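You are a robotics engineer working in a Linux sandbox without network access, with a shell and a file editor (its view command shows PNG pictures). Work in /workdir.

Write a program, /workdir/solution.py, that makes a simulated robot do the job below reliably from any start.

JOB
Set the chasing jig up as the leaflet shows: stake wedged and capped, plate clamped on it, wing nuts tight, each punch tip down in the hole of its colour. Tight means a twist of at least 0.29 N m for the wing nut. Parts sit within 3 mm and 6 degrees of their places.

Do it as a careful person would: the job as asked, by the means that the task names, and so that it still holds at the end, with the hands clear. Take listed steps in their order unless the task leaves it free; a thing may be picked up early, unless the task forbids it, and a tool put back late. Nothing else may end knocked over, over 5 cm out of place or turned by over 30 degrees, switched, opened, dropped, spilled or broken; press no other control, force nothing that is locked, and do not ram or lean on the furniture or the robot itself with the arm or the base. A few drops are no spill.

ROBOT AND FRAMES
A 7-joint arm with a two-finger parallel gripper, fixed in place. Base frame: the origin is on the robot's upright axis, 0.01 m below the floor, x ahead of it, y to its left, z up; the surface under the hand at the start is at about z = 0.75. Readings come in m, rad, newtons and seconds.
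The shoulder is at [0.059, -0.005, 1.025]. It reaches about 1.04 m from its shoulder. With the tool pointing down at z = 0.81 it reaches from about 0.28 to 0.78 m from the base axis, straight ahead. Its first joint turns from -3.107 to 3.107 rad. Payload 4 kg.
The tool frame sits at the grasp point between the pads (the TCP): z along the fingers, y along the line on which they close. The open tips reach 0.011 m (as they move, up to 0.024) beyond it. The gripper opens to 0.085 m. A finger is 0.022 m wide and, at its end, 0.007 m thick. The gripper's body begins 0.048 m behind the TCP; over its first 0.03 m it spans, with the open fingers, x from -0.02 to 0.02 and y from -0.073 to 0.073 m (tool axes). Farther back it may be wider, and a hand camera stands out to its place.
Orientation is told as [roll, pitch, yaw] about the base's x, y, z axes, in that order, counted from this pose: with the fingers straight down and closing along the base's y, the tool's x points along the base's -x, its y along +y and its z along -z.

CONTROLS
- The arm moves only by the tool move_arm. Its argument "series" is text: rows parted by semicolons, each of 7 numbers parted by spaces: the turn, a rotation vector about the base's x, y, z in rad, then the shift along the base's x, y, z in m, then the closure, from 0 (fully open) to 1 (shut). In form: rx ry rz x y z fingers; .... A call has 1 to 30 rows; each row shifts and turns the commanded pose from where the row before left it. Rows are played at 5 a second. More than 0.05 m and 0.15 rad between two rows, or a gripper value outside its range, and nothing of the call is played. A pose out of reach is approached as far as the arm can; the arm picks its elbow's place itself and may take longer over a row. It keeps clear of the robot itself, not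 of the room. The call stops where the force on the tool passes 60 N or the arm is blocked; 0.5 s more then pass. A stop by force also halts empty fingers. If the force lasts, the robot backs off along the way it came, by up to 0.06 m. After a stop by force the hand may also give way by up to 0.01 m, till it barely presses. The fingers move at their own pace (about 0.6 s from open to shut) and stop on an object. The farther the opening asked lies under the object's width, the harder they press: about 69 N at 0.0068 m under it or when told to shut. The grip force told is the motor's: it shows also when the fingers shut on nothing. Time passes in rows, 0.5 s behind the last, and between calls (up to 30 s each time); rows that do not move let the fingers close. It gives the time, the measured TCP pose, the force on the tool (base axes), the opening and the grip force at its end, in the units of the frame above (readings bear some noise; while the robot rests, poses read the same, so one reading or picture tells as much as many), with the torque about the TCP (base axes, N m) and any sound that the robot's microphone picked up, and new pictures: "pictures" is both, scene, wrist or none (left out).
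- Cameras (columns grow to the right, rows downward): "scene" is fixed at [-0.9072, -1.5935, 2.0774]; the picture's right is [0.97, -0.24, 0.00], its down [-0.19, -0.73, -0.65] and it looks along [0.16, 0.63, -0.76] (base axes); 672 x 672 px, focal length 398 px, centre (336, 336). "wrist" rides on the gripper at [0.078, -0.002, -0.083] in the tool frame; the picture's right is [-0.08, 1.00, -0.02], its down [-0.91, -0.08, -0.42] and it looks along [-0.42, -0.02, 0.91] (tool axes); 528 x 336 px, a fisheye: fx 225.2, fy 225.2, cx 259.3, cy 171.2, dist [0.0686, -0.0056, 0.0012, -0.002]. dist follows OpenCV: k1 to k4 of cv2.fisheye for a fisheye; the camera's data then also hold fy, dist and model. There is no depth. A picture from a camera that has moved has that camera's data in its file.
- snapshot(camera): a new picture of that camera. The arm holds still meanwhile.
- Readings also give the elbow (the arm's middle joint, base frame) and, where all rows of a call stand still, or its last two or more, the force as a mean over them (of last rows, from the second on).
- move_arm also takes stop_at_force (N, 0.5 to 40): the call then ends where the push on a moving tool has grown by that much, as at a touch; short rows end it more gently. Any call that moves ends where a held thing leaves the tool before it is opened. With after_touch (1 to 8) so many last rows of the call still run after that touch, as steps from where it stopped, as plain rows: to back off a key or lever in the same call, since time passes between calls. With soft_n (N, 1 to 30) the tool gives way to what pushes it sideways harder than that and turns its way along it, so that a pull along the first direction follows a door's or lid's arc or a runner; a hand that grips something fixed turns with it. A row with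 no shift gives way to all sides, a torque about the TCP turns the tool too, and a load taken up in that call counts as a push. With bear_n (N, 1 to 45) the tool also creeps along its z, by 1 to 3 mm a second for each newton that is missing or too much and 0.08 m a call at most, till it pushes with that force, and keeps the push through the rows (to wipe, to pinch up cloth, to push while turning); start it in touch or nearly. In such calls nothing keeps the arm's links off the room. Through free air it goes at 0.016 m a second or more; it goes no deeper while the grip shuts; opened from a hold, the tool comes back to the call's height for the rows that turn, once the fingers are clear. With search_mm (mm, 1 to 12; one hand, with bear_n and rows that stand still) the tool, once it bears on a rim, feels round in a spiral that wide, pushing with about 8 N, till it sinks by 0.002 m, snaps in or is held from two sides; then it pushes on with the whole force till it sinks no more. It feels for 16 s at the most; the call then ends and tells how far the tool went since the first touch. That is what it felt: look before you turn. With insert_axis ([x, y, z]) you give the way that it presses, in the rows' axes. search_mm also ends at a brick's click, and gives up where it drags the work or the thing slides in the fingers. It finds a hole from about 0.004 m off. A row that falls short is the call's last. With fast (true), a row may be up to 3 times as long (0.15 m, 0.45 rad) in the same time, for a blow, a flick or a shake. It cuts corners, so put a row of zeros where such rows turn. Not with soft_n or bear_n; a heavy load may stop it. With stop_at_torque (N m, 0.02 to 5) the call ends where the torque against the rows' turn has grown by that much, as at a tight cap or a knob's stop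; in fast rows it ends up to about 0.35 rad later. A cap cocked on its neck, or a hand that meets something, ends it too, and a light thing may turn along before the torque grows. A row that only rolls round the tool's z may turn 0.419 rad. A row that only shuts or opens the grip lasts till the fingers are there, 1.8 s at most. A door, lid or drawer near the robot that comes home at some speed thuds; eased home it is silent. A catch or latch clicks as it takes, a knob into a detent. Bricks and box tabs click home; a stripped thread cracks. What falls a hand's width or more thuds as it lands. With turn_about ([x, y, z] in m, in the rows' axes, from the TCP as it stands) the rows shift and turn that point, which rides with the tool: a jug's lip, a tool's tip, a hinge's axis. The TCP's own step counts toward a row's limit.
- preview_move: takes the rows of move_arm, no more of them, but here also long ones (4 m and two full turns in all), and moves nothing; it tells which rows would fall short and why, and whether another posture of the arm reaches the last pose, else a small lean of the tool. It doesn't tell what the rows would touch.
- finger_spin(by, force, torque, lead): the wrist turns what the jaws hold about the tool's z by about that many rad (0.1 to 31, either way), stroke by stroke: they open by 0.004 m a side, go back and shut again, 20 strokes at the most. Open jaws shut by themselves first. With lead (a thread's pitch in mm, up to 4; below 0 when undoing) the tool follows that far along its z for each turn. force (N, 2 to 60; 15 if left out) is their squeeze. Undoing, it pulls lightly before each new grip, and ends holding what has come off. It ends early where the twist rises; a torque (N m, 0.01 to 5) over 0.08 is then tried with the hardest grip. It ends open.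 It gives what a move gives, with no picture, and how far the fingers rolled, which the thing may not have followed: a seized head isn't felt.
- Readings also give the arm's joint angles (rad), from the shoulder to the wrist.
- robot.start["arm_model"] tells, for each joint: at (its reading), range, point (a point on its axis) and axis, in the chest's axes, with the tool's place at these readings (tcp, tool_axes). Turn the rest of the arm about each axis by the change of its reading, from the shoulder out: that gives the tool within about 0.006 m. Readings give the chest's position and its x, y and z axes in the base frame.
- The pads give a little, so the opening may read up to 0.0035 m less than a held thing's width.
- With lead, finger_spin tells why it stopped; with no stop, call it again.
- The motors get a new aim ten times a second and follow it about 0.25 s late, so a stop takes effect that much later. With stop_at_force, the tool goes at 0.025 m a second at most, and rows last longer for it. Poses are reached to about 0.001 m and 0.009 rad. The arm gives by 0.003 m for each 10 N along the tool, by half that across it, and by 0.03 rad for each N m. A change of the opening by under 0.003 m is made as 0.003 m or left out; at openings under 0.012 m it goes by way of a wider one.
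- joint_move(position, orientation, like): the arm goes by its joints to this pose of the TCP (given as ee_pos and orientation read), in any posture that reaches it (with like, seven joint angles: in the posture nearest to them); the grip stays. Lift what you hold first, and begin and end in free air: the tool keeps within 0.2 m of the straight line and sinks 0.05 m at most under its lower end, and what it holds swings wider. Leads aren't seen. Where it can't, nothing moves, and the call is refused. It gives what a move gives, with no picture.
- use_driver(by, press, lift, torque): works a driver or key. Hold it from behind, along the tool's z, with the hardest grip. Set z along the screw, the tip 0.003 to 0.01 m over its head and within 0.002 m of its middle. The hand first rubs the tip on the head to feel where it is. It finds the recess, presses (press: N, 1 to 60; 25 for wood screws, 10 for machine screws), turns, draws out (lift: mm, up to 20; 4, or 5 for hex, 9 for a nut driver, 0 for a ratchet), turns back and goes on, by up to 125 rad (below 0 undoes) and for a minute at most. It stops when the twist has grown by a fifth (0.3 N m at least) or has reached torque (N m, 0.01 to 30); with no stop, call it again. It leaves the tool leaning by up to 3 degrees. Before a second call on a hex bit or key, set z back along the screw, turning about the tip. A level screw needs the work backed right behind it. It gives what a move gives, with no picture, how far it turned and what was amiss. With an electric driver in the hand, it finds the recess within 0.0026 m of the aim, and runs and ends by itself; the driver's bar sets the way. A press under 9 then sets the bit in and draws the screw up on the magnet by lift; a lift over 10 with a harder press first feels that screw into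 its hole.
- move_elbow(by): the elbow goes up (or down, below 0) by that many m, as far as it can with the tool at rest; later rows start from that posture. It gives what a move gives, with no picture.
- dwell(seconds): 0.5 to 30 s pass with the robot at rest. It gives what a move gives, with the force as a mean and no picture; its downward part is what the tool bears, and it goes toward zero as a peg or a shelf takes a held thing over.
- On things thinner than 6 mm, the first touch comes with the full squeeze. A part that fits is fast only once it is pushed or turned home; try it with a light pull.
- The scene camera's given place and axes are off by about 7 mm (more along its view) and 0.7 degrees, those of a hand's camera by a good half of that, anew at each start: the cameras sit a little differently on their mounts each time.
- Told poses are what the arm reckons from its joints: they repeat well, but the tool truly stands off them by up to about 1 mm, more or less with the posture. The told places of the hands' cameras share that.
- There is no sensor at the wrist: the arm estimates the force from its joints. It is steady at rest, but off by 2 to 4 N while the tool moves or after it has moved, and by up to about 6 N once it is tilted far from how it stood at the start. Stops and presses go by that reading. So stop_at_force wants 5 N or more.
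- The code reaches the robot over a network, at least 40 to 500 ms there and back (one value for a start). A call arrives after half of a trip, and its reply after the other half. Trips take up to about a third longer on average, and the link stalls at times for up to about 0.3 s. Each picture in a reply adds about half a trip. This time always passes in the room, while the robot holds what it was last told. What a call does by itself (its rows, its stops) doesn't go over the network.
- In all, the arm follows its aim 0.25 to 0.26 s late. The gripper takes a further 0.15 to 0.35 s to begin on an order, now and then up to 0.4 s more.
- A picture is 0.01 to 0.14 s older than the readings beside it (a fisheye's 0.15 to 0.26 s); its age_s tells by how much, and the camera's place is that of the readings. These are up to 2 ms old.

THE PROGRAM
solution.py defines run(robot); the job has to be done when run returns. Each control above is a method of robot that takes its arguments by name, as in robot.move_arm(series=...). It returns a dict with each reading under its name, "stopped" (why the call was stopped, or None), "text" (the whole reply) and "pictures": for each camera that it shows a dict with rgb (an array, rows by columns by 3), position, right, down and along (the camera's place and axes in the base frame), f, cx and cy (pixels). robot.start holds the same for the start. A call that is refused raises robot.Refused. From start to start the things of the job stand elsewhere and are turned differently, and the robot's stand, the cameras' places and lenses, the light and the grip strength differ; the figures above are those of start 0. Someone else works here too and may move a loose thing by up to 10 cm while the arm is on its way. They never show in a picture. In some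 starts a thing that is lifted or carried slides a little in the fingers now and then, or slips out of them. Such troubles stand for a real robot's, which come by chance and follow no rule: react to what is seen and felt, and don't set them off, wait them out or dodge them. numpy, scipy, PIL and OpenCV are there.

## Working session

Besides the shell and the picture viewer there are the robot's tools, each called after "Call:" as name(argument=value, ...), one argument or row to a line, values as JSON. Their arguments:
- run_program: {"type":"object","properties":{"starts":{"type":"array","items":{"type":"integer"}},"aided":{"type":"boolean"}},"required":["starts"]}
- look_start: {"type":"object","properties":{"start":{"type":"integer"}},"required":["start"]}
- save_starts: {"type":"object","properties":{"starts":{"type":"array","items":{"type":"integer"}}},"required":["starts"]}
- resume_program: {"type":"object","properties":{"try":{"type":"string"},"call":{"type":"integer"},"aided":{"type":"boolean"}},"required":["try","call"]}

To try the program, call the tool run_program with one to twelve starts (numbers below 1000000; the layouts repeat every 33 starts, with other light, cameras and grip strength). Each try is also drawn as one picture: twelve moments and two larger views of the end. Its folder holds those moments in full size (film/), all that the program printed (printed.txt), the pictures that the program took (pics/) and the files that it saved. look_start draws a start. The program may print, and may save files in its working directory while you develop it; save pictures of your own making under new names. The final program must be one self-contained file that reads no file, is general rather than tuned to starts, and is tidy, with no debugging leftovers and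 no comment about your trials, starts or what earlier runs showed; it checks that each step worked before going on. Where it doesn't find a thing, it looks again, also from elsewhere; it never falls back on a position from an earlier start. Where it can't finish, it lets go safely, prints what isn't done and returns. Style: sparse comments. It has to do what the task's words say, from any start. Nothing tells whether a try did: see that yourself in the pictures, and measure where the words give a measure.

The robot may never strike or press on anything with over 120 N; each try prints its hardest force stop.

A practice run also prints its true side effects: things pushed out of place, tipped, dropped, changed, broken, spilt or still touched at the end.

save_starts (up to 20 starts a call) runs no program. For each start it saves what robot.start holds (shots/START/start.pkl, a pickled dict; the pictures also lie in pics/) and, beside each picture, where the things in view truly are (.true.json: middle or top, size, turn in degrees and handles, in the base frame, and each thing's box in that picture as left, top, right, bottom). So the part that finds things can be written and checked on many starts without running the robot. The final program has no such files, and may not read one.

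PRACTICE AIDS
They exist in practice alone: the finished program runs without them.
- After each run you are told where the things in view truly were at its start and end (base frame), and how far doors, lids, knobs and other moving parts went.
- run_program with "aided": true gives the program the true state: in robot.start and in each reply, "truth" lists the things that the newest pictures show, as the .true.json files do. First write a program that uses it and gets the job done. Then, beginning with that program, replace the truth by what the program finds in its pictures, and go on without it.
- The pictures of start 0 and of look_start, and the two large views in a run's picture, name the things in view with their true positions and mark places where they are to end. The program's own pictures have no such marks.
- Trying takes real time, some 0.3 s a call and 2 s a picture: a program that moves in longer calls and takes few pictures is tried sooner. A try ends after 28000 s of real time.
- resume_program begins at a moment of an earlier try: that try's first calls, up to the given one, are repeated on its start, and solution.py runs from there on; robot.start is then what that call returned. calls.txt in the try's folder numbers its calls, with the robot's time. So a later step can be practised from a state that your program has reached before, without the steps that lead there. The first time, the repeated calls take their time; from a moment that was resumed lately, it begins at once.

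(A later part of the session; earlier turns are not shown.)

```bash
cd /workdir && cat src/e_arm.py src/f_bench.py src/g_plan.py
```

```text
# ---------------------------------------------------------------- arm

SHOULDER = np.array([0.06, 0.0, 1.025])
UPPER_ARM, FOREARM, WRIST = 0.4208, 0.3143, 0.3095
OPEN = 0.085


class Trouble(Exception):
    """A step did not work."""


class Gone(Trouble):
    """A thing is not where it was."""

    def __init__(self, thing):
        super().__init__(f"the {thing.kind.name} is not where it was")
        self.thing = thing


def wrist_of(T):
    return T[:3, 3] - T[:3, 2] * WRIST - SHOULDER


def angle_about(a, b, axis):
    return np.arctan2((np.cross(a, b) * axis).sum(-1), (a * b).sum(-1))


def postures(T):
    """Strain and joint angles for a tool pose, at each swivel of the elbow. From 100 on it can't be taken."""
    w, z = wrist_of(T), T[:3, 2]
    d, swivel, side = norm(w), np.arange(-48, 49, 6) * DEG, unit(np.cross(EZ, w))
    lift = np.arccos(np.clip((UPPER_ARM ** 2 + d ** 2 - FOREARM ** 2) / (2 * UPPER_ARM * d), -1, 0.999))
    out = np.cos(swivel)[:, None] * np.cross(w / d, side) + np.sin(swivel)[:, None] * side
    upper = np.cos(lift) * w / d + np.sin(lift) * out
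    fore = unit(w - upper * UPPER_ARM)
    ahead = np.where(upper[:, :2] @ w[:2] < 0, -1, 1)
    axis2, axis4, axis6 = unit(np.cross(EZ, upper)) * ahead[:, None], unit(np.cross(upper, fore)), unit(np.cross(fore, z))
    q = np.c_[bearing(upper.T * ahead), ahead * np.arccos(upper[:, 2]), -angle_about(axis2, axis4, upper),
              angle_about(upper, fore, axis4), -angle_about(axis4, axis6, fore), angle_about(fore, z, axis6),
              -angle_about(axis6, -T[:3, 1], z)]
    near = np.c_[(q[:, 5] - 1.7) / 0.27, (0.6 - q[:, 5]) / 0.3, (np.abs(q[:, 6]) - 2.55) / 0.4,
                 (np.abs(q[:, 4]) - 1.5) / 0.7, (np.abs(q[:, 0]) - 1.45) / 0.4]
    beyond = (near.max(axis=1) > 1) | (not 0.262 < d < 0.728 or norm(w[:2]) < 0.2)
    return swivel ** 2 * 2 + (np.maximum(near, 0) ** 2).sum(1) + max(0, (d - 0.68) / 0.05) ** 2 + 100 * beyond, q


def strain(T):
    least = postures(T)[0].min()
    return least if least < 100 else np.inf


def posture(T, *later):
    """Joint angles for a pose, with the elbow where it also suits the poses that follow."""
    strains, joints = postures(T)
    return joints[np.argmin(strains + sum(postures(other)[0] for other in later))]


def posture_like(T, joints):
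    return min(postures(T)[1], key=lambda q: norm(q - joints))


def tool_at(q):
    T = pose(SHOULDER)
    for turn, bend, length in ((q[0], q[1], UPPER_ARM), (-q[2], q[3], FOREARM), (-q[4], q[5], WRIST)):
        T = T @ pose(R=rot(EZ * turn) @ rot(EY * bend)) @ pose(EZ * length)
    return T @ flat(ORIGIN, np.pi - q[6])


def raised(T, height):
    """The pose lifted to at least a height, and drawn in as far as the reach then demands."""
    limit, T = max(0.71, norm(wrist_of(T))), shifted(T, EZ * max(0.0, height - T[2, 3]))
    w = wrist_of(T)
    return shifted(T, heading(bearing(w)) * min(0.0, np.sqrt(max(limit ** 2 - w[2] ** 2, 0.0)) - norm(w[:2])))


def above(T, height):
    """The pose lifted to a height, or as near to it as the arm can still hold the tool that way."""
    lifts = (raised(T, z) for z in np.arange(height, T[2, 3], -0.02))
    return next((high for high in lifts if np.isfinite(strain(high))), T)


def between(A, B, step=0.045, turn=0.14):
    shift, vector = B[:3, 3] - A[:3, 3], rotvec(B[:3, :3] @ A[:3, :3].T)
    n = int(max(1, np.ceil(norm(shift) / step), np.ceil(norm(vector) / turn)))
    return [pose(A[:3, 3] + shift * t, rot(vector * t) @ A[:3, :3]) for t in np.arange(1, n + 1) / n]


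def series(start, poses, closure):
    rows = []
    for A, B in zip([start] + poses, poses):
        row = np.r_[rotvec(B[:3, :3] @ A[:3, :3].T), B[:3, 3] - A[:3, 3], closure]
        rows.append(" ".join(f"{v:.6f}" for v in row))
    return "; ".join(rows)


class Arm:
    """The robot's controls, worked with absolute poses. `aim` follows the commanded pose."""

    def __init__(self, robot):
        self.robot, self.closure, self.optics = robot, 0.0, Optics()
        self.note(robot.start)
        self.aim = self.tool

    def note(self, reply):
        self.reply = reply
        self.tool = pose(reply["ee_pos"], Rotation.from_euler("xyz", reply["orientation"]).as_matrix() @ TOOL_DOWN)
        self.gap, self.force = reply["finger_gap"], np.array(reply["ft_force"])
        self.joints = np.array(reply["joint angles"])
        return reply

    def play(self, poses, turn=0.148, **options):
        """Moves through the poses; False where it was stopped or fell short."""
        poses = [T for A, B in zip([self.aim] + poses, poses) for T in between(A, B, 0.049, turn)]
        for i in range(0, len(poses), 30):
            part = poses[i:i + 30]
            reply = self.note(self.robot.move_arm(series=series(self.aim, part, self.closure), **options))
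            if reply["stopped"] or "out of reach" in reply["text"]:
                self.aim = self.tool
                return False
            self.aim = self.tool if "bear_n" in options else part[-1]
        return True

    def line(self, T, step=0.045, **options):
        return np.allclose(self.aim, T, atol=1e-5) or self.play(between(self.aim, T, step), **options)

    def move(self, by, step=0.02, **options):
        return self.line(shifted(self.aim, by), step, **options)

    def twist(self, angle, rise=0.0, **options):
        """Rolls the downward tool about its own axis, anticlockwise as seen from above."""
        parts = np.linspace(0, 1, int(abs(angle) / 0.4) + 2)[1:]
        return self.play([self.aim @ flat(-EZ * rise * t, -angle * t) for t in parts], 0.41, **options)

    def settle(self, T):
        """In free air: a fine move from the measured pose, in the whole steps that the arm can make."""
        shift = np.round((T - self.tool)[:3, 3] / MM) * MM
        turn = np.round(rotvec(T[:3, :3] @ self.tool[:3, :3].T) / (0.5 * DEG)) * 0.5 * DEG
        self.aim = self.tool
        if shift.any() or turn.any():
            self.line(shifted(turned(self.tool, turn, self.tool[:3, 3]), shift), 0.01)

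    def press(self, goal, way, force, past=0.004, step=0.003):
        """Advances along a way until a little past the goal or until it is held up; gives what is left to go."""
        left = (goal - self.tool)[:3, 3] @ way
        for _ in range(4):
            free = self.move(way * ((goal - self.aim)[:3, 3] @ way + past), step, stop_at_force=force)
            before, left = left, (goal - self.tool)[:3, 3] @ way
            if free or left < 0.001 or before - left < 0.001:
                break
        return left

    def joint_move(self, T, joints):
        """Gives the reply, or None where the move is refused."""
        angles = Rotation.from_matrix(T[:3, :3] @ TOOL_DOWN).as_euler("xyz")
        with contextlib.suppress(self.robot.Refused):
            self.note(self.robot.joint_move(position=T[:3, 3].tolist(), orientation=angles.tolist(), like=joints.tolist()))
            self.aim = self.tool
            return self.reply

    def swing(self, joints, T=None):
        """Goes by the joints to a posture, or to the pose T in nearly that posture; from close quarters it starts gently."""
        stops = np.linspace(self.joints, joints, int(abs(joints - self.joints)[:4].max() / 0.9) + 2)
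        for a, b in zip(stops, stops[1:]):
            goal = T if T is not None and np.allclose(b, joints) else tool_at(b)
            reply = self.joint_move(goal, b)
            if not reply and self.play([tool_at(a + t * (b - a)) for t in np.linspace(0.03, 0.3, 10)], stop_at_force=15):
                reply = self.joint_move(goal, b)
                log('REFUSED, then', bool(reply), a.round(2), b.round(2))  #D
            if not reply or reply["stopped"]:
                return False
        return True

    def jaws(self, gap):
        closure = float(np.clip(1 - gap / OPEN, 0, 1))
        if closure != self.closure:
            self.closure = closure
            self.play([self.aim])

    def view(self):
        return View(self.reply["pictures"]["wrist"], self.tool, self.gap, self.optics)

    def look(self):
        self.play([self.aim], pictures="wrist")
        return self.view()


# ---------------------------------------------------------------- the bench

WALL, EASEL = 1.0, 0.34
SLOTS = (-64.5, -21.5, 21.5, 64.5)


def opened(mask, radius):
    return cv2.morphologyEx(mask.astype(np.uint8), cv2.MORPH_OPEN, disc(int(radius / CELL))) > 0


def colour_at(points, views, keep):
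    """The chroma of the more strongly coloured of the looks that the views had at some points."""
    colours = []
    for view in views:
        uv = view.project(points)
        seen = keep(points, view.eye) & (sample(view.clear, uv) > 0.99)
        if seen.mean() > 0.5:
            colours.append(np.median(chroma(sample(view.rgb, uv[seen])), axis=0) - view.optics.green)
    return np.median(sorted(colours, key=norm)[len(colours) // 2:], axis=0) if colours else np.zeros(2)


def band_colour(punch, views, keep):
    points = apply(punch.T, np.outer([68, 71, 74], EZ) * PUNCH.mm)
    return colour_at(points, [view for view in views if abs(unit(view.eye - points[2]) @ punch.T[:3, 2]) < 0.92], keep)


def rating(thing, views, keep):
    """From about 0.7 up, the views show the thing there."""
    support, contrast, colour = agreement(thing.kind.shape, thing.T, views, keep)
    if thing.kind is PUNCH:
        return support + np.clip(norm(band_colour(thing, views, keep)) - 0.35, -0.3, 0.3)
    warmth = colour[0] - colour[1]
    off_colour = {STAKE: warmth - 0.25, DOG: warmth - 0.2, CAP: 0.4 - warmth}.get(thing.kind, 0)
    return support + contrast / 2 - np.clip(3 * off_colour, 0, 0.6)


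def refined(kind, poses, views, keep):
    """The rating of the thing that fits best near one of some guessed poses, and that thing."""
    things = [Thing(kind, settle(kind, T, views, keep)) for T in poses]
    return max(((rating(thing, views, keep), thing) for thing in things), key=lambda pair: pair[0])


def has_room(thing, others):
    """Whether a thing could be there without sharing its place with another."""
    points = apply(thing.T, thing.kind.shape.points * 0.8 + thing.kind.middle * 0.2)
    return not any(other.kind.shape.contains(apply(inv(other.T), points)).mean() > 0.03 for other in others)


class Bench:
    """What is known of the table: the jig with the parts on it, loose things, and the heights of all else."""

    def __init__(self, jig, views):
        self.jig, self.z = jig, jig[2, 3]
        self.grid = level_grid(jig[:3, 3], 0.85, CELL)
        self.placed, self.loose = [Thing(JIG, jig)], []
        rings = [apply(jig, lifted(circle(10.5, x, y, 8), RACK_TOP) * JIG.mm) for x, y in HOLES]
        self.ring_colours = unit(np.array([colour_at(ring, views, unhidden(self.placed)) for ring in rings]))
        self.chart(views)

    def others(self, thing=None):
        return [other for other in self.placed + self.loose if other is not thing]

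    def file(self, thing, among):
        """Lists a thing among the placed or the loose ones."""
        for things in (self.placed, self.loose):
            things[:] = [other for other in things if other is not thing]
        among.append(thing)

    def cells(self, points):
        return (points[..., :2] - self.grid[0, 0, :2]) / CELL

    def at(self, image, points):
        i, j = np.clip(np.round(self.cells(points)).astype(int), 0, len(image) - 1).T
        return image[i, j]

    def chart(self, views):
        """Maps the table top. Beyond it stands a wall, what is broad slopes like the leaflet, and the rest is low."""
        odd, weight = top_view(views, self.grid, solids_of(self.others()), lambda view, uv: sample(view.oddness, uv)[..., None])
        covered = cv2.dilate(self.relief(self.others()), disc(4)) > self.z
        odd = np.where(weight > 0.004, odd[..., 0], 4) * ~covered
        labels, _ = ndimage.label(opened(odd < 1.1, 0.016) | covered)
        top = np.argwhere(labels == self.at(labels, self.jig[:3, 3]))
        corners = cv2.boxPoints(cv2.minAreaRect(top.astype(np.float32)))
        self.table, aisle = np.zeros((2, *odd.shape), np.uint8)
        fill(self.table, corners, 1)
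        fill(aisle, np.vstack([corners, corners - self.jig[:2, 0] / CELL]), 1)
        odd *= self.table
        beyond = (ndimage.distance_transform_edt(aisle == 0) * CELL > 0.07) & (norm(self.grid[..., :2]) > 0.6)
        broad, back = opened(odd > 1.1, 0.05), apply(inv(self.jig), self.grid)[..., 0]
        easel = np.clip(0.1 + 1.5 * (back - back[broad & (back > 0.17)].min(initial=1)), 0.1, EASEL)
        self.bulky = opened(odd > 2.5, 0.02) | broad | beyond
        self.clutter = np.float32(self.z + np.select([beyond, broad, opened(odd > 2.5, 0.012)], [WALL, easel, 0.05]))

    def relief(self, things):
        heights = np.zeros(self.grid.shape[:2], np.float32)
        for solid in sorted(solids_of(things), key=lambda solid: solid[:, 2].max()):
            fill(heights, self.cells(solid), solid[:, 2].max())
        return heights

    def hole_for(self, punch, views):
        """The number of the hole whose ring has the colour of a punch's band; None where no band shows."""
        colour = band_colour(punch, views, unhidden(self.others(punch)))
        return np.argmax(self.ring_colours @ colour) if norm(colour) > 0.45 else None

    def find(self, kind, views, centre, half, area, count, known):
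        """Ratings and things of a kind that may lie in an area near a point; what is mostly hidden counts for little."""
        keep = unhidden(known)
        for T in guesses(kind, views, centre, half, known, functools.partial(self.at, area), count):
            near = best_views(views, apply(T, kind.middle))
            score, thing = refined(kind, [T], near, keep)
            shown = max((keep(apply(thing.T, kind.hull), view.eye).mean() for view in near), default=0)
            yield score - 2 * max(0, 0.55 - shown), thing

    def sightings(self, thing, views, centre, reach, least):
        """Where a thing may be, on any level patch near a point, the likeliest first."""
        known, found = self.others(thing), []
        relief, near = np.maximum(self.relief(known), self.z), norm(self.grid[..., :2] - centre[:2]) < reach
        for z in np.unique(relief[near]):
            if (opened(relief == z, 0.014) & near).any():
                found += [(score + 0.2 * (z > self.z + MM), seen) for score, seen in
                          self.find(thing.kind, views, np.r_[centre[:2], z], reach, (relief == z) & near, 3, known)]
        found = sorted((pair for pair in found if pair[0] > least and has_room(pair[1], known)), key=lambda pair: -pair[0])
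        for score, seen in found[:1]: log('sighted', thing.kind.name, reach, round(score, 2), describe(seen), round((seen.floor - self.z) / MM), terr(seen))  #D
        return [seen for _, seen in found]

    def take_stock(self, views):
        """Finds the things that are still on the table, the large ones first."""
        self.loose, left = [], {kind: kind.count - sum(thing.kind is kind for thing in self.placed) for kind in KINDS}
        for group in ((PLATE, STAND, KEEPER), (CAP, STAKE), (WEDGE, DOG, NUT), (PUNCH,)):
            self.chart(views)
            area = cv2.dilate(self.table, np.ones((121, 121))) if PLATE in group else self.table
            area = (area > 0) & (self.relief(self.others()) < self.z) & ~(self.bulky & (NUT in group or PUNCH in group))
            found = [pair for kind in group if left[kind] > 0
                     for pair in self.find(kind, views, self.jig[:3, 3], 0.7, area, left[kind] + 4, self.others())]
            for score, thing in sorted(found, key=lambda pair: -pair[0]):
                if score > 0.6 and left[thing.kind] > 0 and has_room(thing, self.others()):
                    left[thing.kind] -= 1
                    self.loose.append(thing)
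                    thing.score = score  #D
                    if thing.kind is STAND:
                        self.loose += [Thing(PUNCH, thing.T @ pose(np.array([x, 0, 6]) * STAND.mm)) for x in SLOTS]
            for punch in (thing for thing in self.loose if thing.kind is PUNCH and thing.hole is None):
                punch.hole = self.hole_for(punch, best_views(views, punch.middle, 8))
                left[PUNCH] -= punch.hole is not None
        self.chart(views)


# ---------------------------------------------------------------- grasps and clearance

ALL_ROUND = np.arange(0, 360, 15) * DEG
ANY, ACROSS, ALONG = [heading(angle) for angle in ALL_ROUND], (EY, -EY), (EX, -EX)
PLATE_SLOPE = 20 * DEG

# A grip: its cost, the point between the pads, the closing lines, the width there, how far the tips should
# reach past the point and how far below it they may, and whether it suits the thing's place in the jig.
Grip = collections.namedtuple("Grip", "cost point lines width depth room final")
GRIPS = {
    STAKE: [Grip(0, (0, 0, 62), ANY, 48.3, 8, 8, True)],
    WEDGE: [Grip(cost, (x, 0, 8.5), ACROSS, 11.6, 6, 6.5, x < -20)
            for cost, x in ((0.1, -50), (0, -38), (0.1, -28), (0, -6), (0.5, 20))],
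    CAP: [Grip(0, (0, 0, 10), ANY, 56.5, 6, 7, True)],
    DOG: [Grip(0, (1, 0, 6), ACROSS, 21.2, 4, 4, True), Grip(0.4, (14, 0, 6), ACROSS, 21.2, 4, 4, True),
          Grip(0.6, (-11, 0, 6), ACROSS, 21.2, 4, 4, True), Grip(0.6, (-1.4, 0, 6), ALONG, 49.2, 4, 4, False)],
    NUT: [Grip(0, (0, 0, 14), ACROSS, 38.7, 6, 7, True), Grip(0.1, (0, 0, 16), ACROSS, 38.7, 6, 14.5, False)],
    PUNCH: [Grip(0, (0, 0, 82), ANY, 11.5, 10, 25, True)],
}

# A grasp: its cost, the tool's pose, the thing's pose in the tool once it is held, its width and the opening.
Grasp = collections.namedtuple("Grasp", "cost tool hold width opening")


class Held:
    """A thing in the fingers: its pose in the tool frame, the opening on it, where it was taken and how it looked."""

    def __init__(self, thing, hold, width, taken_at):
        self.thing, self.hold, self.width, self.taken_at = thing, hold, width, taken_at
        self.origin, self.shape = thing.T, thing.kind.shape

    def tool_for(self, T):
        return T @ inv(self.hold)


def tip_reach(gap):
    return finger_outlines(gap)[0][0][0][1] * MM


def pad_spot(R, depth, limits):
    """Where on the pads (x, and how far in from the tips) a point sits best if they may sink only so far under it."""
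    x, inset = np.meshgrid(np.arange(-9, 9.1, 0.5) * MM, np.linspace(1.5 * MM, depth, 12))
    merit = np.minimum(inset, 11 * MM - np.abs(x)) + 0.3 * inset - 0.1 * np.abs(x)
    for down, room in ((down @ R, room) for down, room in limits):
        merit[11 * MM * abs(down[0]) - x * down[0] + inset * down[2] > room + 1e-5] = -1
    best = np.unravel_index(merit.argmax(), merit.shape)
    return (x[best], inset[best]) if merit[best] > 0 else None


def makeshift_grips(thing):
    """Grips across any level line on which the pads would meet the thing about face to face."""
    middle = thing.kind.middle / thing.kind.mm
    points = thing.kind.shape.points / thing.kind.mm - middle
    for angle, offset in itertools.product(ALL_ROUND[:12], (0, -7, 7)):
        x, y, _ = axes = rot(EZ * angle).T @ thing.T[:3, :3]
        u, v, w = axes @ points[abs(points @ x - offset) < 10].T
        near, far = v < v.min() + 0.5, v > v.max() - 0.5
        skew = max(u[near].min() - u[far].max(), u[far].min() - u[near].max(), 0) / np.ptp(v)
        if skew < 0.25 and np.ptp(v) < 60:
            point = middle + [offset, (v.min() + v.max()) / 2, min(w[near].mean(), w[far].mean())] @ axes
            yield Grip(1.5 + 5 * skew + abs(offset) / 14, point, (y, -y), np.ptp(v), 5, 99, False)


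def side_grasps(thing, final):
    """Grasps with the closing line level, and for a mere move also ones that lean sideways."""
    kind, mm, floor = thing.kind, thing.kind.mm, thing.floor
    pitches = np.arange(-70, 71, 10) * DEG
    if final and kind is not PUNCH:
        pitches = [] if not upright(thing.T) else [0] if kind is NUT else pitches
    grips = [(grip, pitches) for grip in GRIPS[kind] if grip.final or not final]
    if not final:
        grips += [(grip, [0]) for grip in makeshift_grips(thing)]
    for grip, pitches in grips:
        for line, pitch in itertools.product(np.array(grip.lines) @ thing.T[:3, :3].T, pitches):
            y, sink = unit(line * [1, 1, 0]), max(0.0, abs(line[2]) * grip.width * mm / 2 - 1.5 * MM)
            point, width = apply(thing.T, np.array(grip.point) * mm) - EZ * sink, grip.width * mm * (line @ y)
            clearance = np.clip(point[2] - floor - 3 * MM, 0.4 * MM, 1.6 * MM)
            R = rot(y * pitch) @ np.c_[np.cross(EZ, y), y, -EZ]
            limits = [(-EZ, point[2] - floor - clearance), (-thing.T[:3, 2], grip.room * mm)]
            spot = abs(line[2]) < 0.4 and pad_spot(R, grip.depth * mm, limits)
            if not spot:
                continue
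            tool = pose(point - R @ [spot[0], 0, tip_reach(width) - spot[1]], R)
            cost = grip.cost + 1.5 * abs(pitch) + max(0, 3.5 - spot[1] / MM) / 2 + 50 * sink
            hold = inv(tool) @ thing.T
            for extra, slack in ((0, 0.016), (0.7, 0.008)):
                yield Grasp(cost + extra, tool, hold, width, width + slack)
            for roll in np.array([-16, -7, 7, 16] if kind in (WEDGE, DOG) and not final else []) * DEG:
                if (width + 0.011) * abs(roll) < spot[1] + MM:
                    leaning = shifted(turned(tool, R[:, 0] * roll, point), EZ * (width / 2 + 0.009) * abs(roll))
                    yield Grasp(cost + 1.5 + 4 * abs(roll), leaning, hold, width, width + 0.008)


def rim_grasps(plate):
    """Pinches of the plate's sloping wall, with one finger under it and just above the table."""
    for angle, side, roll in itertools.product(ALL_ROUND, (-1, 1), np.array([54, 48, 40, 32]) * DEG):
        tip = apply(plate.T, (EZ * 13.5 - heading(angle) * 67) * PLATE.mm)
        axes = [plate.T[:3, :3] @ hand(angle - side * np.pi / 2, 0, side * a) for a in (roll, np.pi / 2 - PLATE_SLOPE)]
        tool, level = (pose(tip - R[:, 2] * tip_reach(0), R) for R in axes)
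        opening = 2 * ((13.5 * PLATE.mm - 1.5 * MM) / np.sin(roll) - 7.5 * MM)
        yield Grasp(5 * abs(50 * DEG - roll), tool, inv(level) @ plate.T, 0.004, opening)


def grasps(thing, final):
    return rim_grasps(thing) if thing.kind is PLATE else side_grasps(thing, final)


@functools.lru_cache(None)
def finger_points(gap_mm):
    points = []
    for outline, half in finger_outlines(gap_mm * MM):
        for a, b in zip(np.array(outline), np.roll(outline, 1, axis=0)):
            points += [(x, side * y, z) for y, z in np.linspace(a, b, int(norm(b - a) / 9) + 1, endpoint=False)
                       for side in (-1, 1) for x in np.linspace(-half, half, int(half / 4) + 2)]
    return np.array(points) * MM


def body_points(eye):
    """Points on the gripper's body and its plug, the wrist, the camera and its bracket, in the tool frame."""
    rings = [lifted(circle(36 if z > -110 else 48, n=14), z) for z in range(-66, -340, -18)]
    rings += itertools.product([-54], (-16, 0, 16), (-83, -105, -127))
    x, y, z = eye / MM
    rings += [lifted(circle(radius, x - inward, y, 10), z + dz)
              for radius, inward, dz in ((8, 0, 8), (21, 0, 2), (24, -2, -12), (24, 0, -28), (24, 15, -45))]
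    return np.vstack(rings) * MM


class Terrain:
    """Heights that the hand has to stay above, widened by a small, a middling and a large margin."""

    def __init__(self, bench, things, body):
        heights = np.maximum(bench.clutter, bench.relief(things))
        self.bench, self.body, self.costs = bench, body, {}
        self.maps = [cv2.dilate(heights, disc(radius)) for radius in (1, 4, 11)]

    def depth(self, points, margin):
        return (self.bench.at(self.maps[margin], points) - points[:, 2]).max()

    def cost(self, T, gap):
        """How awkward and how tight a tool pose is; infinite where it can't be taken."""
        key = (T.round(4) + 0.0).tobytes(), gap
        if key not in self.costs:
            fingers, body = apply(T, finger_points(round(gap / MM))), apply(T, self.body)
            if self.depth(fingers, 0) > -0.001 or self.depth(body, 1) > -0.003:
                self.costs[key] = np.inf
            else:
                self.costs[key] = (strain(T) + 0.8 * (self.depth(fingers, 1) > 0)
                                   + 0.2 * (self.depth(fingers, 2) > 0) + 0.5 * (self.depth(body, 2) > -0.015))
        return self.costs[key]

    def cheapest(self, options, limit=np.inf):
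        """Of options (cost, [(tool pose, gap, weight), ...], result), the total cost and the result of the best."""
        best = None
        for cost, stations, result in sorted(options, key=lambda option: option[0]):
            for T, gap, weight in stations:
                if cost < limit:
                    cost += weight * self.cost(T, gap)
            if cost < limit:
                limit, best = cost, result
        return limit, best
```

```bash
cd /workdir && cat src/h_look.py src/i_handle.py
```

```text
# ---------------------------------------------------------------- getting about and looking

SURVEY = [(-0.1, 0.15), (0, 0.38), (0.22, 0.36), (0.2, 0.1), (0.2, -0.15), (0.24, -0.38), (0, -0.42), (-0.1, -0.2)]
CALIBRATION = [(50, 0), (90, 25), (130, 0), (180, -22), (230, 0), (270, 25), (310, 0)]
TUCKED = (0.1, 0, 1.45, 0, 1.5)
# Slanting views: how many, the height to aim at, the axis to look across, and the turns to tell apart.
SLANTS = {STAKE: (2, 18, ORIGIN, range(0, 180, 15)), WEDGE: (1, 9, EX, (0, 180)), NUT: (1, 10, EY, ()), PUNCH: (0, 77, ORIGIN, ())}


def lookalikes(thing):
    """The poses that look much like a thing's own from above."""
    kind, T = thing.kind, thing.T
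    if upright(T):
        return [turned(T, EZ * turn * DEG, thing.middle) for turn in SLANTS[kind][3]]
    spot = flat(np.r_[thing.middle[:2], thing.floor], bearing(T[:3, 2]))
    return [spot @ rest for rest, _ in kind.rests[1:]]


class Scout:
    """Moves the hand over the bench and keeps the knowledge of it up to date."""

    def __init__(self, robot):
        self.arm, self.held, self.shunned = Arm(robot), None, []
        self.camera = inv(self.arm.tool) @ self.arm.view().camera()

    def eye_pose(self, R, point, distance):
        """The tool pose with these axes from which the camera sees a point clear of the fingers, and the ray."""
        ray = R @ self.camera[:3, :3] @ rot(EX * 12 * DEG)[:, 2]
        return pose(point - distance * ray - R @ self.camera[:3, 3], R), ray

    def look_from_high(self, R, point, distance):
        T = self.eye_pose(R, point, distance)[0]
        if np.isfinite(strain(T)):
            self.arm.swing(posture(T), T)
        return self.arm.look()

    def find_jig(self):
        """Finds the jig, and from views all round it the size of things and the camera's true place."""
        arm, view = self.arm, self.arm.view()
        JIG.resize(1)
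        top = (norm(chroma(view.rgb) - view.table_colour()) < 0.1) & (view.clear > 0)
        spots = view.on_level(np.argwhere(top)[:, ::-1], 0.745)
        ahead = bearing(np.unique(np.round(spots[norm(spots[:, :2]) < 0.85] / 0.03), axis=0).sum(axis=0))
        for swing, yaw in itertools.product((0, 0.35, -0.35, 0.7, -0.7), (180, 130)):
            toward = ahead + swing
            view = self.look_from_high(hand(toward + yaw * DEG, -10 * DEG), heading(toward) * 0.48 + EZ * 0.78, 0.36)
            fits = [Fit(JIG.shape, [view], sized_pose, guess, [0.02, 0.02, 0.003, 0.1, 0.1], (8, 6, 4, 3))
                    for guess in jig_guesses(view, 0.745)]
            fit = max(fits, key=lambda fit: fit.quality, default=None)
            if fit and fit.quality > 0.65:
                break
        else:
            raise Trouble("the jig was not found")
        centre = apply(sized_pose(fit.x), [0, -0.03, 0.08])
        self.views = [view] + [self.look_from_high(hand(bearing(centre) + yaw * DEG, pitch * DEG), centre,
                                                   0.28 if pitch else 0.24) for yaw, pitch in CALIBRATION]
        fit = Fit(JIG.shape, self.views, sized_pose, np.r_[fit.x, np.zeros(6)],
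                  [0.01, 0.01, 0.02, 0.05, 0.05] + [0.004] * 3 + [0.007] * 3, (10, 8, 6, 4, 3, 2, 2), calibrate=True)
        if fit.quality < 0.7:
            raise Trouble("the views of the jig do not agree")
        arm.optics.mount = fit.x[5:]
        arm.optics.green = np.median([view.table_colour() for view in self.views], axis=0)
        self.camera = inv(view.tool) @ view.camera()
        for kind in KINDS:
            kind.resize(fit.x[4])
        self.bench = Bench(flat(fit.x[:3], fit.x[3]), self.views)

    def terrain(self, thing=None):
        return Terrain(self.bench, self.bench.others(thing), body_points(self.camera[:3, 3]))

    def dislike(self, T):
        """A cost for poses like those where something went wrong."""
        return sum(1.5 for bad in self.shunned if norm((T - bad)[:3, 3]) < 0.08 and np.trace(T[:3, :3].T @ bad[:3, :3]) > 2.8)

    def route(self, T, later, terrain):
        """The lowest way across for the hand and its load: a pose above the present one, postures, and a pose above T."""
        def clear(a, b):
            steps = int(norm((b - a) * [0.8, 0.7, 0.4, 0.5, 0.3, 0.3, 0.15]) / 0.02) + 2
            return all(terrain.depth(apply(tool_at(q), points), 1) < -0.02 for q in np.linspace(a, b, steps))

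        arm, points = self.arm, np.vstack([finger_points(round(self.arm.gap / MM)), terrain.body])
        if self.held:
            points = np.vstack([points, apply(self.held.hold, self.held.thing.kind.hull)])
        heights = np.arange(min(arm.aim[2, 3], T[2, 3], self.bench.z + 0.36), self.bench.z + 0.45, 0.02)
        for inward, height in itertools.product((0, 0.4, 1), heights):
            A, B = above(arm.aim, height), above(T, height)
            a, b = posture_like(A, arm.joints), posture(B, T, *later)
            stops = [a] + [q + inward * (np.r_[q[0], TUCKED, q[6]] - q) for q in (a, b) if inward] + [b]
            if all(map(clear, stops, stops[1:])):
                return A, stops[1:], B
        return None, None, None

    def travel(self, T, *later):
        """Up, across and down to T, in a posture that suits the later poses too."""
        arm = self.arm
        A, stops, B = self.route(T, later, self.terrain(self.held and self.held.thing))
        if not (stops and arm.line(A) and all(map(arm.swing, stops[:-1])) and arm.swing(stops[-1], B) and (B is T or arm.line(T))):
            log('no way', bool(stops), arm.reply['stopped'])  #D
            self.shunned.append(T)
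            raise Trouble("the way was not free")

    def look_at(self, point, distances, ray_cost, thing=None):
        """Takes a picture of a point from the handiest place."""
        terrain, sight, options = self.terrain(), self.terrain(thing), []
        for yaw, pitch, (rank, distance) in itertools.product(ALL_ROUND, np.arange(-50, 51, 10) * DEG, enumerate(distances)):
            T, ray = self.eye_pose(hand(yaw, pitch), point, distance)
            line = point - np.outer(np.arange(0.02, 0.16, 0.008), ray)
            blocked = 3 * (sight.depth(line, 0) > 0) + (sight.depth(line, 1) > 0) + 0.4 * (sight.depth(line, 2) > 0)
            turn = abs(wrap(yaw - bearing(point) - np.pi) - self.arm.joints[6])
            cost = ray_cost(ray) + 0.5 * rank + 0.15 * turn + self.dislike(T) + (blocked if thing else 0)
            options.append((cost, [(shifted(T, -0.015 * EZ), self.arm.gap, 0.5), (T, self.arm.gap, 1)], T))
        _, T = terrain.cheapest(options)
        if T is None:
            raise Trouble("there is no place to look from")
        self.travel(T)
        return self.arm.look()

    def look_down(self, point, distances=(0.2, 0.25, 0.3), thing=None):
        return self.look_at(point, distances, lambda ray: 8 * (1 + ray[2]), thing)

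    def look_aslant(self, thing, earlier=()):
        def cost(ray):
            seen_before = any(unit(ray[:2]) @ unit((thing.middle - view.eye)[:2]) > 0.85 for view in earlier)
            return 8 * (ray[2] + 0.6) ** 2 + 4 * seen_before + 2 * (ray @ thing.T[:3, :3] @ crosswise) ** 2

        _, height, crosswise, _ = SLANTS[thing.kind]
        return self.look_at(apply(thing.T, EZ * height * thing.kind.mm), (0.17, 0.21, 0.26), cost, thing)

    def survey(self):
        """Looks over the whole table and lists the loose things."""
        bench, views = self.bench, []
        self.arm.jaws(OPEN)
        for x, y in SURVEY:
            with contextlib.suppress(Trouble):
                views.append(self.look_down(apply(bench.jig, [x, y, 0]), (0.33, 0.29, 0.4, 0.46)))
                bench.chart(self.views + views)
        self.shunned += [view.tool for view in views]
        self.views = views
        bench.take_stock(views)
        log('stock', [(t.kind.name, t.hole if t.kind is PUNCH else round(t.score, 2)) for t in bench.loose])  #D

    def look_close(self, thing):
        """Finds a thing from close above its place, and gives the view."""
        view = self.look_down(thing.middle, (0.24, 0.28) if thing.kind is PLATE else (0.18, 0.22, 0.27), thing)
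        found = self.bench.sightings(thing, [view], thing.middle, 0.04, 0.72)
        if not found:
            raise Gone(thing)
        thing.T = found[0].T
        return view

    def inspect(self, thing):
        """Finds a loose thing's exact pose; what the view from above leaves open, slanting ones tell."""
        kind, keep = thing.kind, unhidden(self.bench.others(thing))
        if kind is PUNCH and upright(thing.T):
            return self.inspect_punch(thing, keep)
        views = [self.look_close(thing)]
        if kind in SLANTS and lookalikes(thing):
            for _ in range(SLANTS[kind][0]):
                views.append(self.look_aslant(thing, views[1:]))
            thing.T = refined(kind, lookalikes(thing), views, keep)[1].T
            log('  slant', describe(thing), terr(thing))  #D

    def inspect_punch(self, punch, keep):
        view = self.look_aslant(punch)
        score, seen = refined(PUNCH, [punch.T], [view], keep)
        log('punch', round(score, 2), self.bench.hole_for(punch, [view]), terr(seen))  #D
        punch.T = seen.T
        if score < 0.55 or self.bench.hole_for(punch, [view]) != punch.hole:
            self.survey()
            raise Trouble("the punch is not where it was")

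    def find_again(self, thing):
        """Looks for a thing round the place where it last was, and then over the whole table."""
        centre, views, tried = np.r_[thing.middle[:2], self.bench.z], [], []
        self.arm.jaws(OPEN)
        for x, y in [(0, 0), *circle(0.045, n=3)]:
            with contextlib.suppress(Trouble):
                views.append(self.look_down(centre + [x, y, 0], (0.27, 0.32, 0.38)))
            for seen in self.bench.sightings(thing, views, centre, 0.16, 0.62)[:4]:
                if all(norm(seen.middle - spot) > 0.02 for spot in tried):
                    thing.T = seen.T
                    tried.append(seen.middle)
                    with contextlib.suppress(Trouble):
                        return self.look_close(thing)
        self.survey()


# ---------------------------------------------------------------- taking and putting

# Tilts from which a wing nut that is let go drops onto its foot, with their costs.
NUT_TILTS = [(0, 0), (15 * DEG, 0.8), (24 * DEG, 2)]


def lean(T):
    return np.arccos(np.clip(-T[2, 2], -1, 1))


def way_in(T, height):
    """The poses by which the hand comes down to T; fingers that lie one above the other end along themselves."""
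    back = shifted(T, -T[:3, 2] * (0.025 if abs(T[2, 1]) > 0.1 else 0))
    return [raised(back, back[2, 3] + height), back, T]


def spun(T, turns):
    return [T @ flat(ORIGIN, turn) for turn in turns]


class Handler(Scout):
    """Takes loose things, and puts them down or into their places."""

    def room_round(self, thing, level):
        """For each cell, how far it is from the table's edge and from anything else that stands above a level."""
        bench = self.bench
        free = np.maximum(bench.clutter, bench.relief(bench.others(thing))) <= level + 2 * MM
        return ndimage.distance_transform_edt(free & (bench.table > 0)) * CELL

    def free_spots(self, thing):
        """A few clear places on the table, in easy reach and not far from a thing."""
        bench = self.bench
        room = self.room_round(thing, bench.z) - thing.kind.radius
        cost = (120 * np.maximum(0.13 - room, 0) ** 2 + 1.2 * norm(bench.grid - thing.middle) + 99 * (room < 0.015)
                + 16 * np.maximum(abs(norm(bench.grid[..., :2]) - 0.56) - 0.08, 0))
        return [(cost[i, j], bench.grid[i, j]) for i, j in peaks(-cost, 41, -50)[:5]]

    def best_move(self, terrain, grasps, targets, way, limit=np.inf):
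        """The cost, and the grasp and target, of the easiest move; `targets(grasp)` gives costs and poses."""
        def taking(grasp):
            stations = [(T, grasp.opening, weight) for T, weight in zip(way_in(grasp.tool, 0.05)[::-1], (1, 0.1, 0.3))]
            return terrain.cheapest([(grasp.cost + self.dislike(grasp.tool), stations, None)], limit + 1)[0]

        def putting(grasp, cost, target):
            T = target @ inv(grasp.hold)
            return (cost + lean(T) + 8 * max(0, lean(T) - 55 * DEG) + self.dislike(T),
                    [(T, grasp.width + 0.01, 1), (shifted(T, -0.06 * way), grasp.width, 0.3)], (grasp, target))

        best = None
        for grasp in sorted(grasps, key=lambda grasp: grasp.cost):
            cost = taking(grasp) if grasp.cost < limit else limit
            if cost < limit:
                limit, move = terrain.cheapest([putting(grasp, cost + extra, T) for extra, T in targets(grasp)], limit)
                best = move or best
        return limit, best

    def plan(self, thing, goals, way):
        """A grasp and where to take the thing: to one of its goals, or first to where it can be taken better."""
        def on_table(R):
            return [(cost, resting(kind, rot(EZ * yaw) @ R, spot), heading(bearing(spot)))
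                    for cost, spot in spots for yaw in ALL_ROUND[::2]]

        def righted(grasp):
            axis = unit(np.cross(grasp.hold[2, :3], -EZ))
            return [(cost + extra + 0.7 * norm(ahead @ T[:3, :3] - like_goal) * (len(goals) == 1), T)
                    for tilt, extra in (NUT_TILTS if kind is NUT else [(0, 0)]) for cost, T, ahead in on_table(rot(axis * tilt))]

        def crosswise(_):
            axis = thing.T[:3, 2]
            level = rot(unit(np.cross(axis, EZ)) * max(0, -np.arcsin(axis[2]))) @ thing.T[:3, :3]
            return [(cost + 3 * abs(ahead @ T[:3, 2]), T) for cost, T, ahead in on_table(level)]

        terrain, kind = self.terrain(thing), thing.kind
        cost, move = self.best_move(terrain, grasps(thing, True), lambda _: [(0, goal) for goal in goals], way)
        log('plan', kind.name, round(cost, 2))  #D
        if cost < 5 + 4 * thing.moves:
            return *move, True
        spots, final, like_goal = self.free_spots(thing), True, heading(bearing(goals[0][:3, 3])) @ goals[0][:3, :3]
        detours = [(righted, 1.5)] * (kind is not PUNCH) + [(crosswise, 6 + 4 * thing.moves)] * (not upright(thing.T))
        for targets, price in detours:
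            total, detour = self.best_move(terrain, grasps(thing, False), targets, -EZ, cost - price)
            if detour:
                cost, move, final = total, detour, False
                log('  detour', targets.__name__, round(cost, 2))  #D
        return move and (*move, final)

    def drag(self, thing):
        """Draws a low thing out of a tight place under the tips of the shut fingers."""
        arm, room, top = self.arm, self.room_round(thing, thing.floor), thing.middle + EZ * (thing.middle[2] - thing.floor)
        paths = [top + np.outer(np.linspace(0, 0.06, 7), way) for way in ANY]
        paths = [(self.bench.at(room, path), path[-1]) for path in paths]
        options, leans = [], np.array([0, -15, 15, -30, 30]) * DEG
        for (widths, end), yaw, pitch, roll in itertools.product(paths, ALL_ROUND[::2], leans, leans[:3]):
            if widths.min() > min(widths[0] - CELL, thing.kind.radius):
                R = hand(yaw, pitch, roll)
                A, B = (pose(spot - R[:, 2] * tip_reach(0), R) for spot in (top, end))
                cost = 40 * max(0, 0.1 - widths[-1]) + 10 * abs(norm(end[:2]) - 0.56) + 3 * lean(A) + self.dislike(A)
                options.append((cost, [(A, 0, 1), (B, 0, 0.5)], (A, end - top)))
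        _, move = self.terrain(thing).cheapest(options)
        if not move or top[2] - thing.floor > 0.03:
            raise Trouble(f"the {thing.kind.name} can't be taken where it lies")
        T, shift = move
        arm.jaws(0)
        self.travel(shifted(T, EZ * 0.02), T)
        self.shunned.append(T)
        left = arm.press(T, -EZ, 5, 0.008)
        if left < 0.008:
            arm.play([arm.aim] * 8 + between(arm.aim, shifted(arm.aim, shift), 0.004), bear_n=9, insert_axis=[0, 0, -1])
        log('dragged', thing.kind.name, round(left / MM, 1), (shift / MM).round(), 'lean', round(lean(T) / DEG), arm.force)  #D
        arm.move(EZ * 0.03)
        self.find_again(thing)

    def take(self, thing, grasp):
        arm, kind, keep = self.arm, thing.kind, unhidden(self.bench.others(thing))
        self.travel(way_in(grasp.tool, 0.04)[0], grasp.tool)
        arm.jaws(grasp.opening)
        score, seen = refined(kind, [thing.T], [arm.look()], keep)
        log('hover', kind.name, round(score, 2), ((seen.middle - thing.middle) / MM).round(1), terr(seen))  #D
        if score < 0.4 or norm(seen.middle - thing.middle) > 0.005:
            self.shunned.append(grasp.tool)
            raise Gone(thing)
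        shift = (seen.middle - thing.middle) * [0.6, 0.6, 0]
        thing.T, path = shifted(thing.T, shift), way_in(shifted(grasp.tool, shift), 0.04)
        if not (arm.play(path[1:], stop_at_force=9) and self.pinch(thing, grasp._replace(tool=path[-1]))):
            self.shunned.append(grasp.tool)
            arm.play(way_in(arm.aim, 0.04)[1::-1])
            raise Trouble(f"the {kind.name} was not gripped")
        if kind is not PLATE:
            held, view = self.held, arm.look()
            hold = self.held.hold  #D
            held.hold = self.seen_hold(view, held.hold, (0.7, 0.4, 0.05, 0.1, 0.1, 1.5), (4, 3, 2))[1]
            held.shape = imprint(kind.shape, view.tool @ held.hold, view)
            self.held.ref = (_calls[0], hold)  #D
            log('ref', ((self.held.hold - hold)[:3, 3] / MM).round(1), terr(Thing(kind, arm.tool @ self.held.hold)))  #D
        arm.move(EZ * (0.055 if kind is PUNCH else 0.015), 0.008)
        self.check_grip()

    def pinch(self, thing, grasp):
        """Shuts the fingers on a thing, feeling for the table first where they must reach right down to it."""
        arm = self.arm
        arm.settle(grasp.tool)
        lowest = apply(grasp.tool, finger_points(round(grasp.width / MM)))[:, 2].min()
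        if thing.kind is NUT and lowest < thing.floor + 1.5 * MM:
            arm.jaws(grasp.width + 0.008)
            arm.move(-EZ * 0.006, 0.001, stop_at_force=5)
            log('touch', round((arm.tool - grasp.tool)[2, 3] / MM, 1), arm.force)  #D
        hold = inv(arm.tool) @ grasp.tool @ grasp.hold
        arm.jaws(grasp.width - (0.005 if thing.kind is CAP else 0.012))
        log('gripped', thing.kind.name, round((arm.gap - grasp.width) / MM, 1), arm.reply['grip_force'], 'lean', round(lean(arm.tool) / DEG))  #D
        if abs(arm.gap - grasp.width) < 0.0038:
            self.held = Held(thing, hold, arm.gap, arm.tool)
        else:
            arm.jaws(max(grasp.opening, arm.gap + 0.008))
        return self.held

    def check_grip(self):
        arm, held = self.arm, self.held
        if "left the tool" in (arm.reply["stopped"] or "") or arm.gap < max(held.width - 0.004, 0.0005):
            raise Trouble(f"the {held.thing.kind.name} slipped")

    def seen_hold(self, view, guess, spread, reaches):
        """Merit and result of fitting the held thing; the spread is in mm and degrees across, along the grip and up."""
        def place(x):
            return shifted(turned(view.tool @ guess, axes @ x[3:], pads), axes @ x[:3])

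        pads = apply(view.tool, EZ * (tip_reach(view.gap) - 0.005))
        axes = rot(EZ * (bearing(view.tool[:3, 1]) - np.pi / 2))
        shape, keep = self.held.shape, unhidden(self.bench.others(self.held.thing))
        fit = Fit(shape, [view], place, np.zeros(6), np.multiply(spread, [MM] * 3 + [DEG] * 3), reaches, keep)
        return fit.quality + agreement(shape, fit.T, [view], keep)[0], inv(view.tool) @ fit.T

    def reseat(self, view):
        """Sees whether the held thing has slid in the fingers, and where to."""
        self.check_grip()
        held = self.held
        keep_case(self, view)  #D
        still = self.seen_hold(view, held.hold, (0.5,) * 6, (3, 2))[0]
        sagged = [shifted(held.hold, -view.tool[2, :3] * sag) for sag in (0, 0.003, 0.006, 0.009)]
        merit, hold = max((self.seen_hold(view, guess, (1, 0.3, 3, 0.3, 4, 0.3), (8, 6, 4, 3, 2)) for guess in sagged),
                          key=lambda pair: pair[0])
        log('reseat', held.thing.kind.name, round(still, 2), round(merit, 2), (view.tool[:3, :3] @ apply(hold - held.hold, held.thing.kind.middle) / MM).round(1), (rotvec(hold @ inv(held.hold)) / DEG).round(1), terr(Thing(held.thing.kind, view.tool @ held.hold)), 'gap', round((view.gap - held.width) / MM, 1))  #D
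        if merit > still + 0.3:
            held.hold = hold
            log('   SLID', terr(Thing(held.thing.kind, view.tool @ held.hold)))  #D
        held.thing.T = view.tool @ held.hold
        draw(view, [held.thing])  #D

    def carry(self, *targets):
        """Takes the held thing to the first of some poses."""
        self.travel(*map(self.held.tool_for, targets))

    def put_back(self):
        """Returns whatever is still in the fingers to where it was taken."""
        arm, held = self.arm, self.held
        arm.play([arm.aim] * 3)
        if arm.gap < OPEN * (1 - arm.closure) + (0.0015 if arm.closure < 1 else 0.0005):
            held.thing.T, self.held = arm.tool @ held.hold, None
            log('DROPPED', held.thing.kind.name, 'at', held.thing.middle - self.bench.z * EZ, 'from', held.origin[:2, 3])  #D
            raise Gone(held.thing)
        if held.thing.kind is PUNCH and upright(held.origin):
            self.insert(held.origin, -EZ, 45 * PUNCH.mm)
        else:
            self.travel(shifted(held.taken_at, EZ * 0.04), held.taken_at)
            arm.press(held.taken_at, -EZ, 6, 0)
        self.let_go()
        held.thing.T = held.origin

    def let_go(self):
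        arm, thing = self.arm, self.held.thing
        thing.T, self.held = arm.tool @ self.held.hold, None
        arm.jaws(arm.gap + 0.011)
        hover, back, _ = way_in(arm.aim, 0.04)
        arm.line(back, 0.005)
        arm.line(hover, 0.015)

    def set_down(self, target):
        self.carry(shifted(target, EZ * 0.02), target)
        self.reseat(self.arm.look())
        left = self.arm.press(self.held.tool_for(target), -EZ, 6, 0.003)
        self.held.thing.moves += 1
        log('set down', round(left / MM, 1))  #D
        self.let_go()

    def jig_shift(self, view, point):
        """By how much the jig near a point seems shifted from where the arm now stands."""
        hidden = unhidden(self.bench.others(self.bench.placed[0]))
        fit = Fit(JIG.shape, [view], lambda x: shifted(self.bench.jig, x), np.zeros(3), np.array([0.5, 0.5, 0.1]) * MM, (4, 3, 2),
                  lambda points, eye: (norm(points - point) < 0.1) & hidden(points, eye))
        log('jig shift', (fit.x / MM).round(1), round(fit.quality, 2))  #D
        return fit.x

    def insert(self, goal, way, depth):
        """Feeds the held thing along a way to its goal; it enters its seat a depth before that."""
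        arm, held, slack = self.arm, self.held, min(0.003, 0.4 * depth)
        self.carry(shifted(goal, -way * (depth + 0.015)), goal)
        for _ in range(3):
            view = arm.look()
            self.reseat(view)
            home = held.tool_for(shifted(goal, self.jig_shift(view, goal[:3, 3] - way * depth)))
            arm.line(shifted(home, -way * (depth + 0.004)), 0.01)
            arm.settle(shifted(home, -way * (depth + 0.003)))
            left = arm.press(home, way, 8, 0.002)
            log('pressed', round(left / MM, 1), ((arm.tool - home)[:3, 3] / MM).round(1), arm.force)  #D
            self.check_grip()
            if left > slack:
                arm.play([arm.aim] * 2, bear_n=10, search_mm=3, insert_axis=way.tolist())
                left = arm.press(home, way, 10, 0.002)
                log('searched', round(left / MM, 1), ((arm.tool - home)[:3, 3] / MM).round(1), arm.force)  #D
                self.check_grip()
            if left < slack:
                return
            arm.move(-way * (depth - left + 0.01), 0.004)
        raise Trouble(f"the {held.thing.kind.name} did not go in")
```

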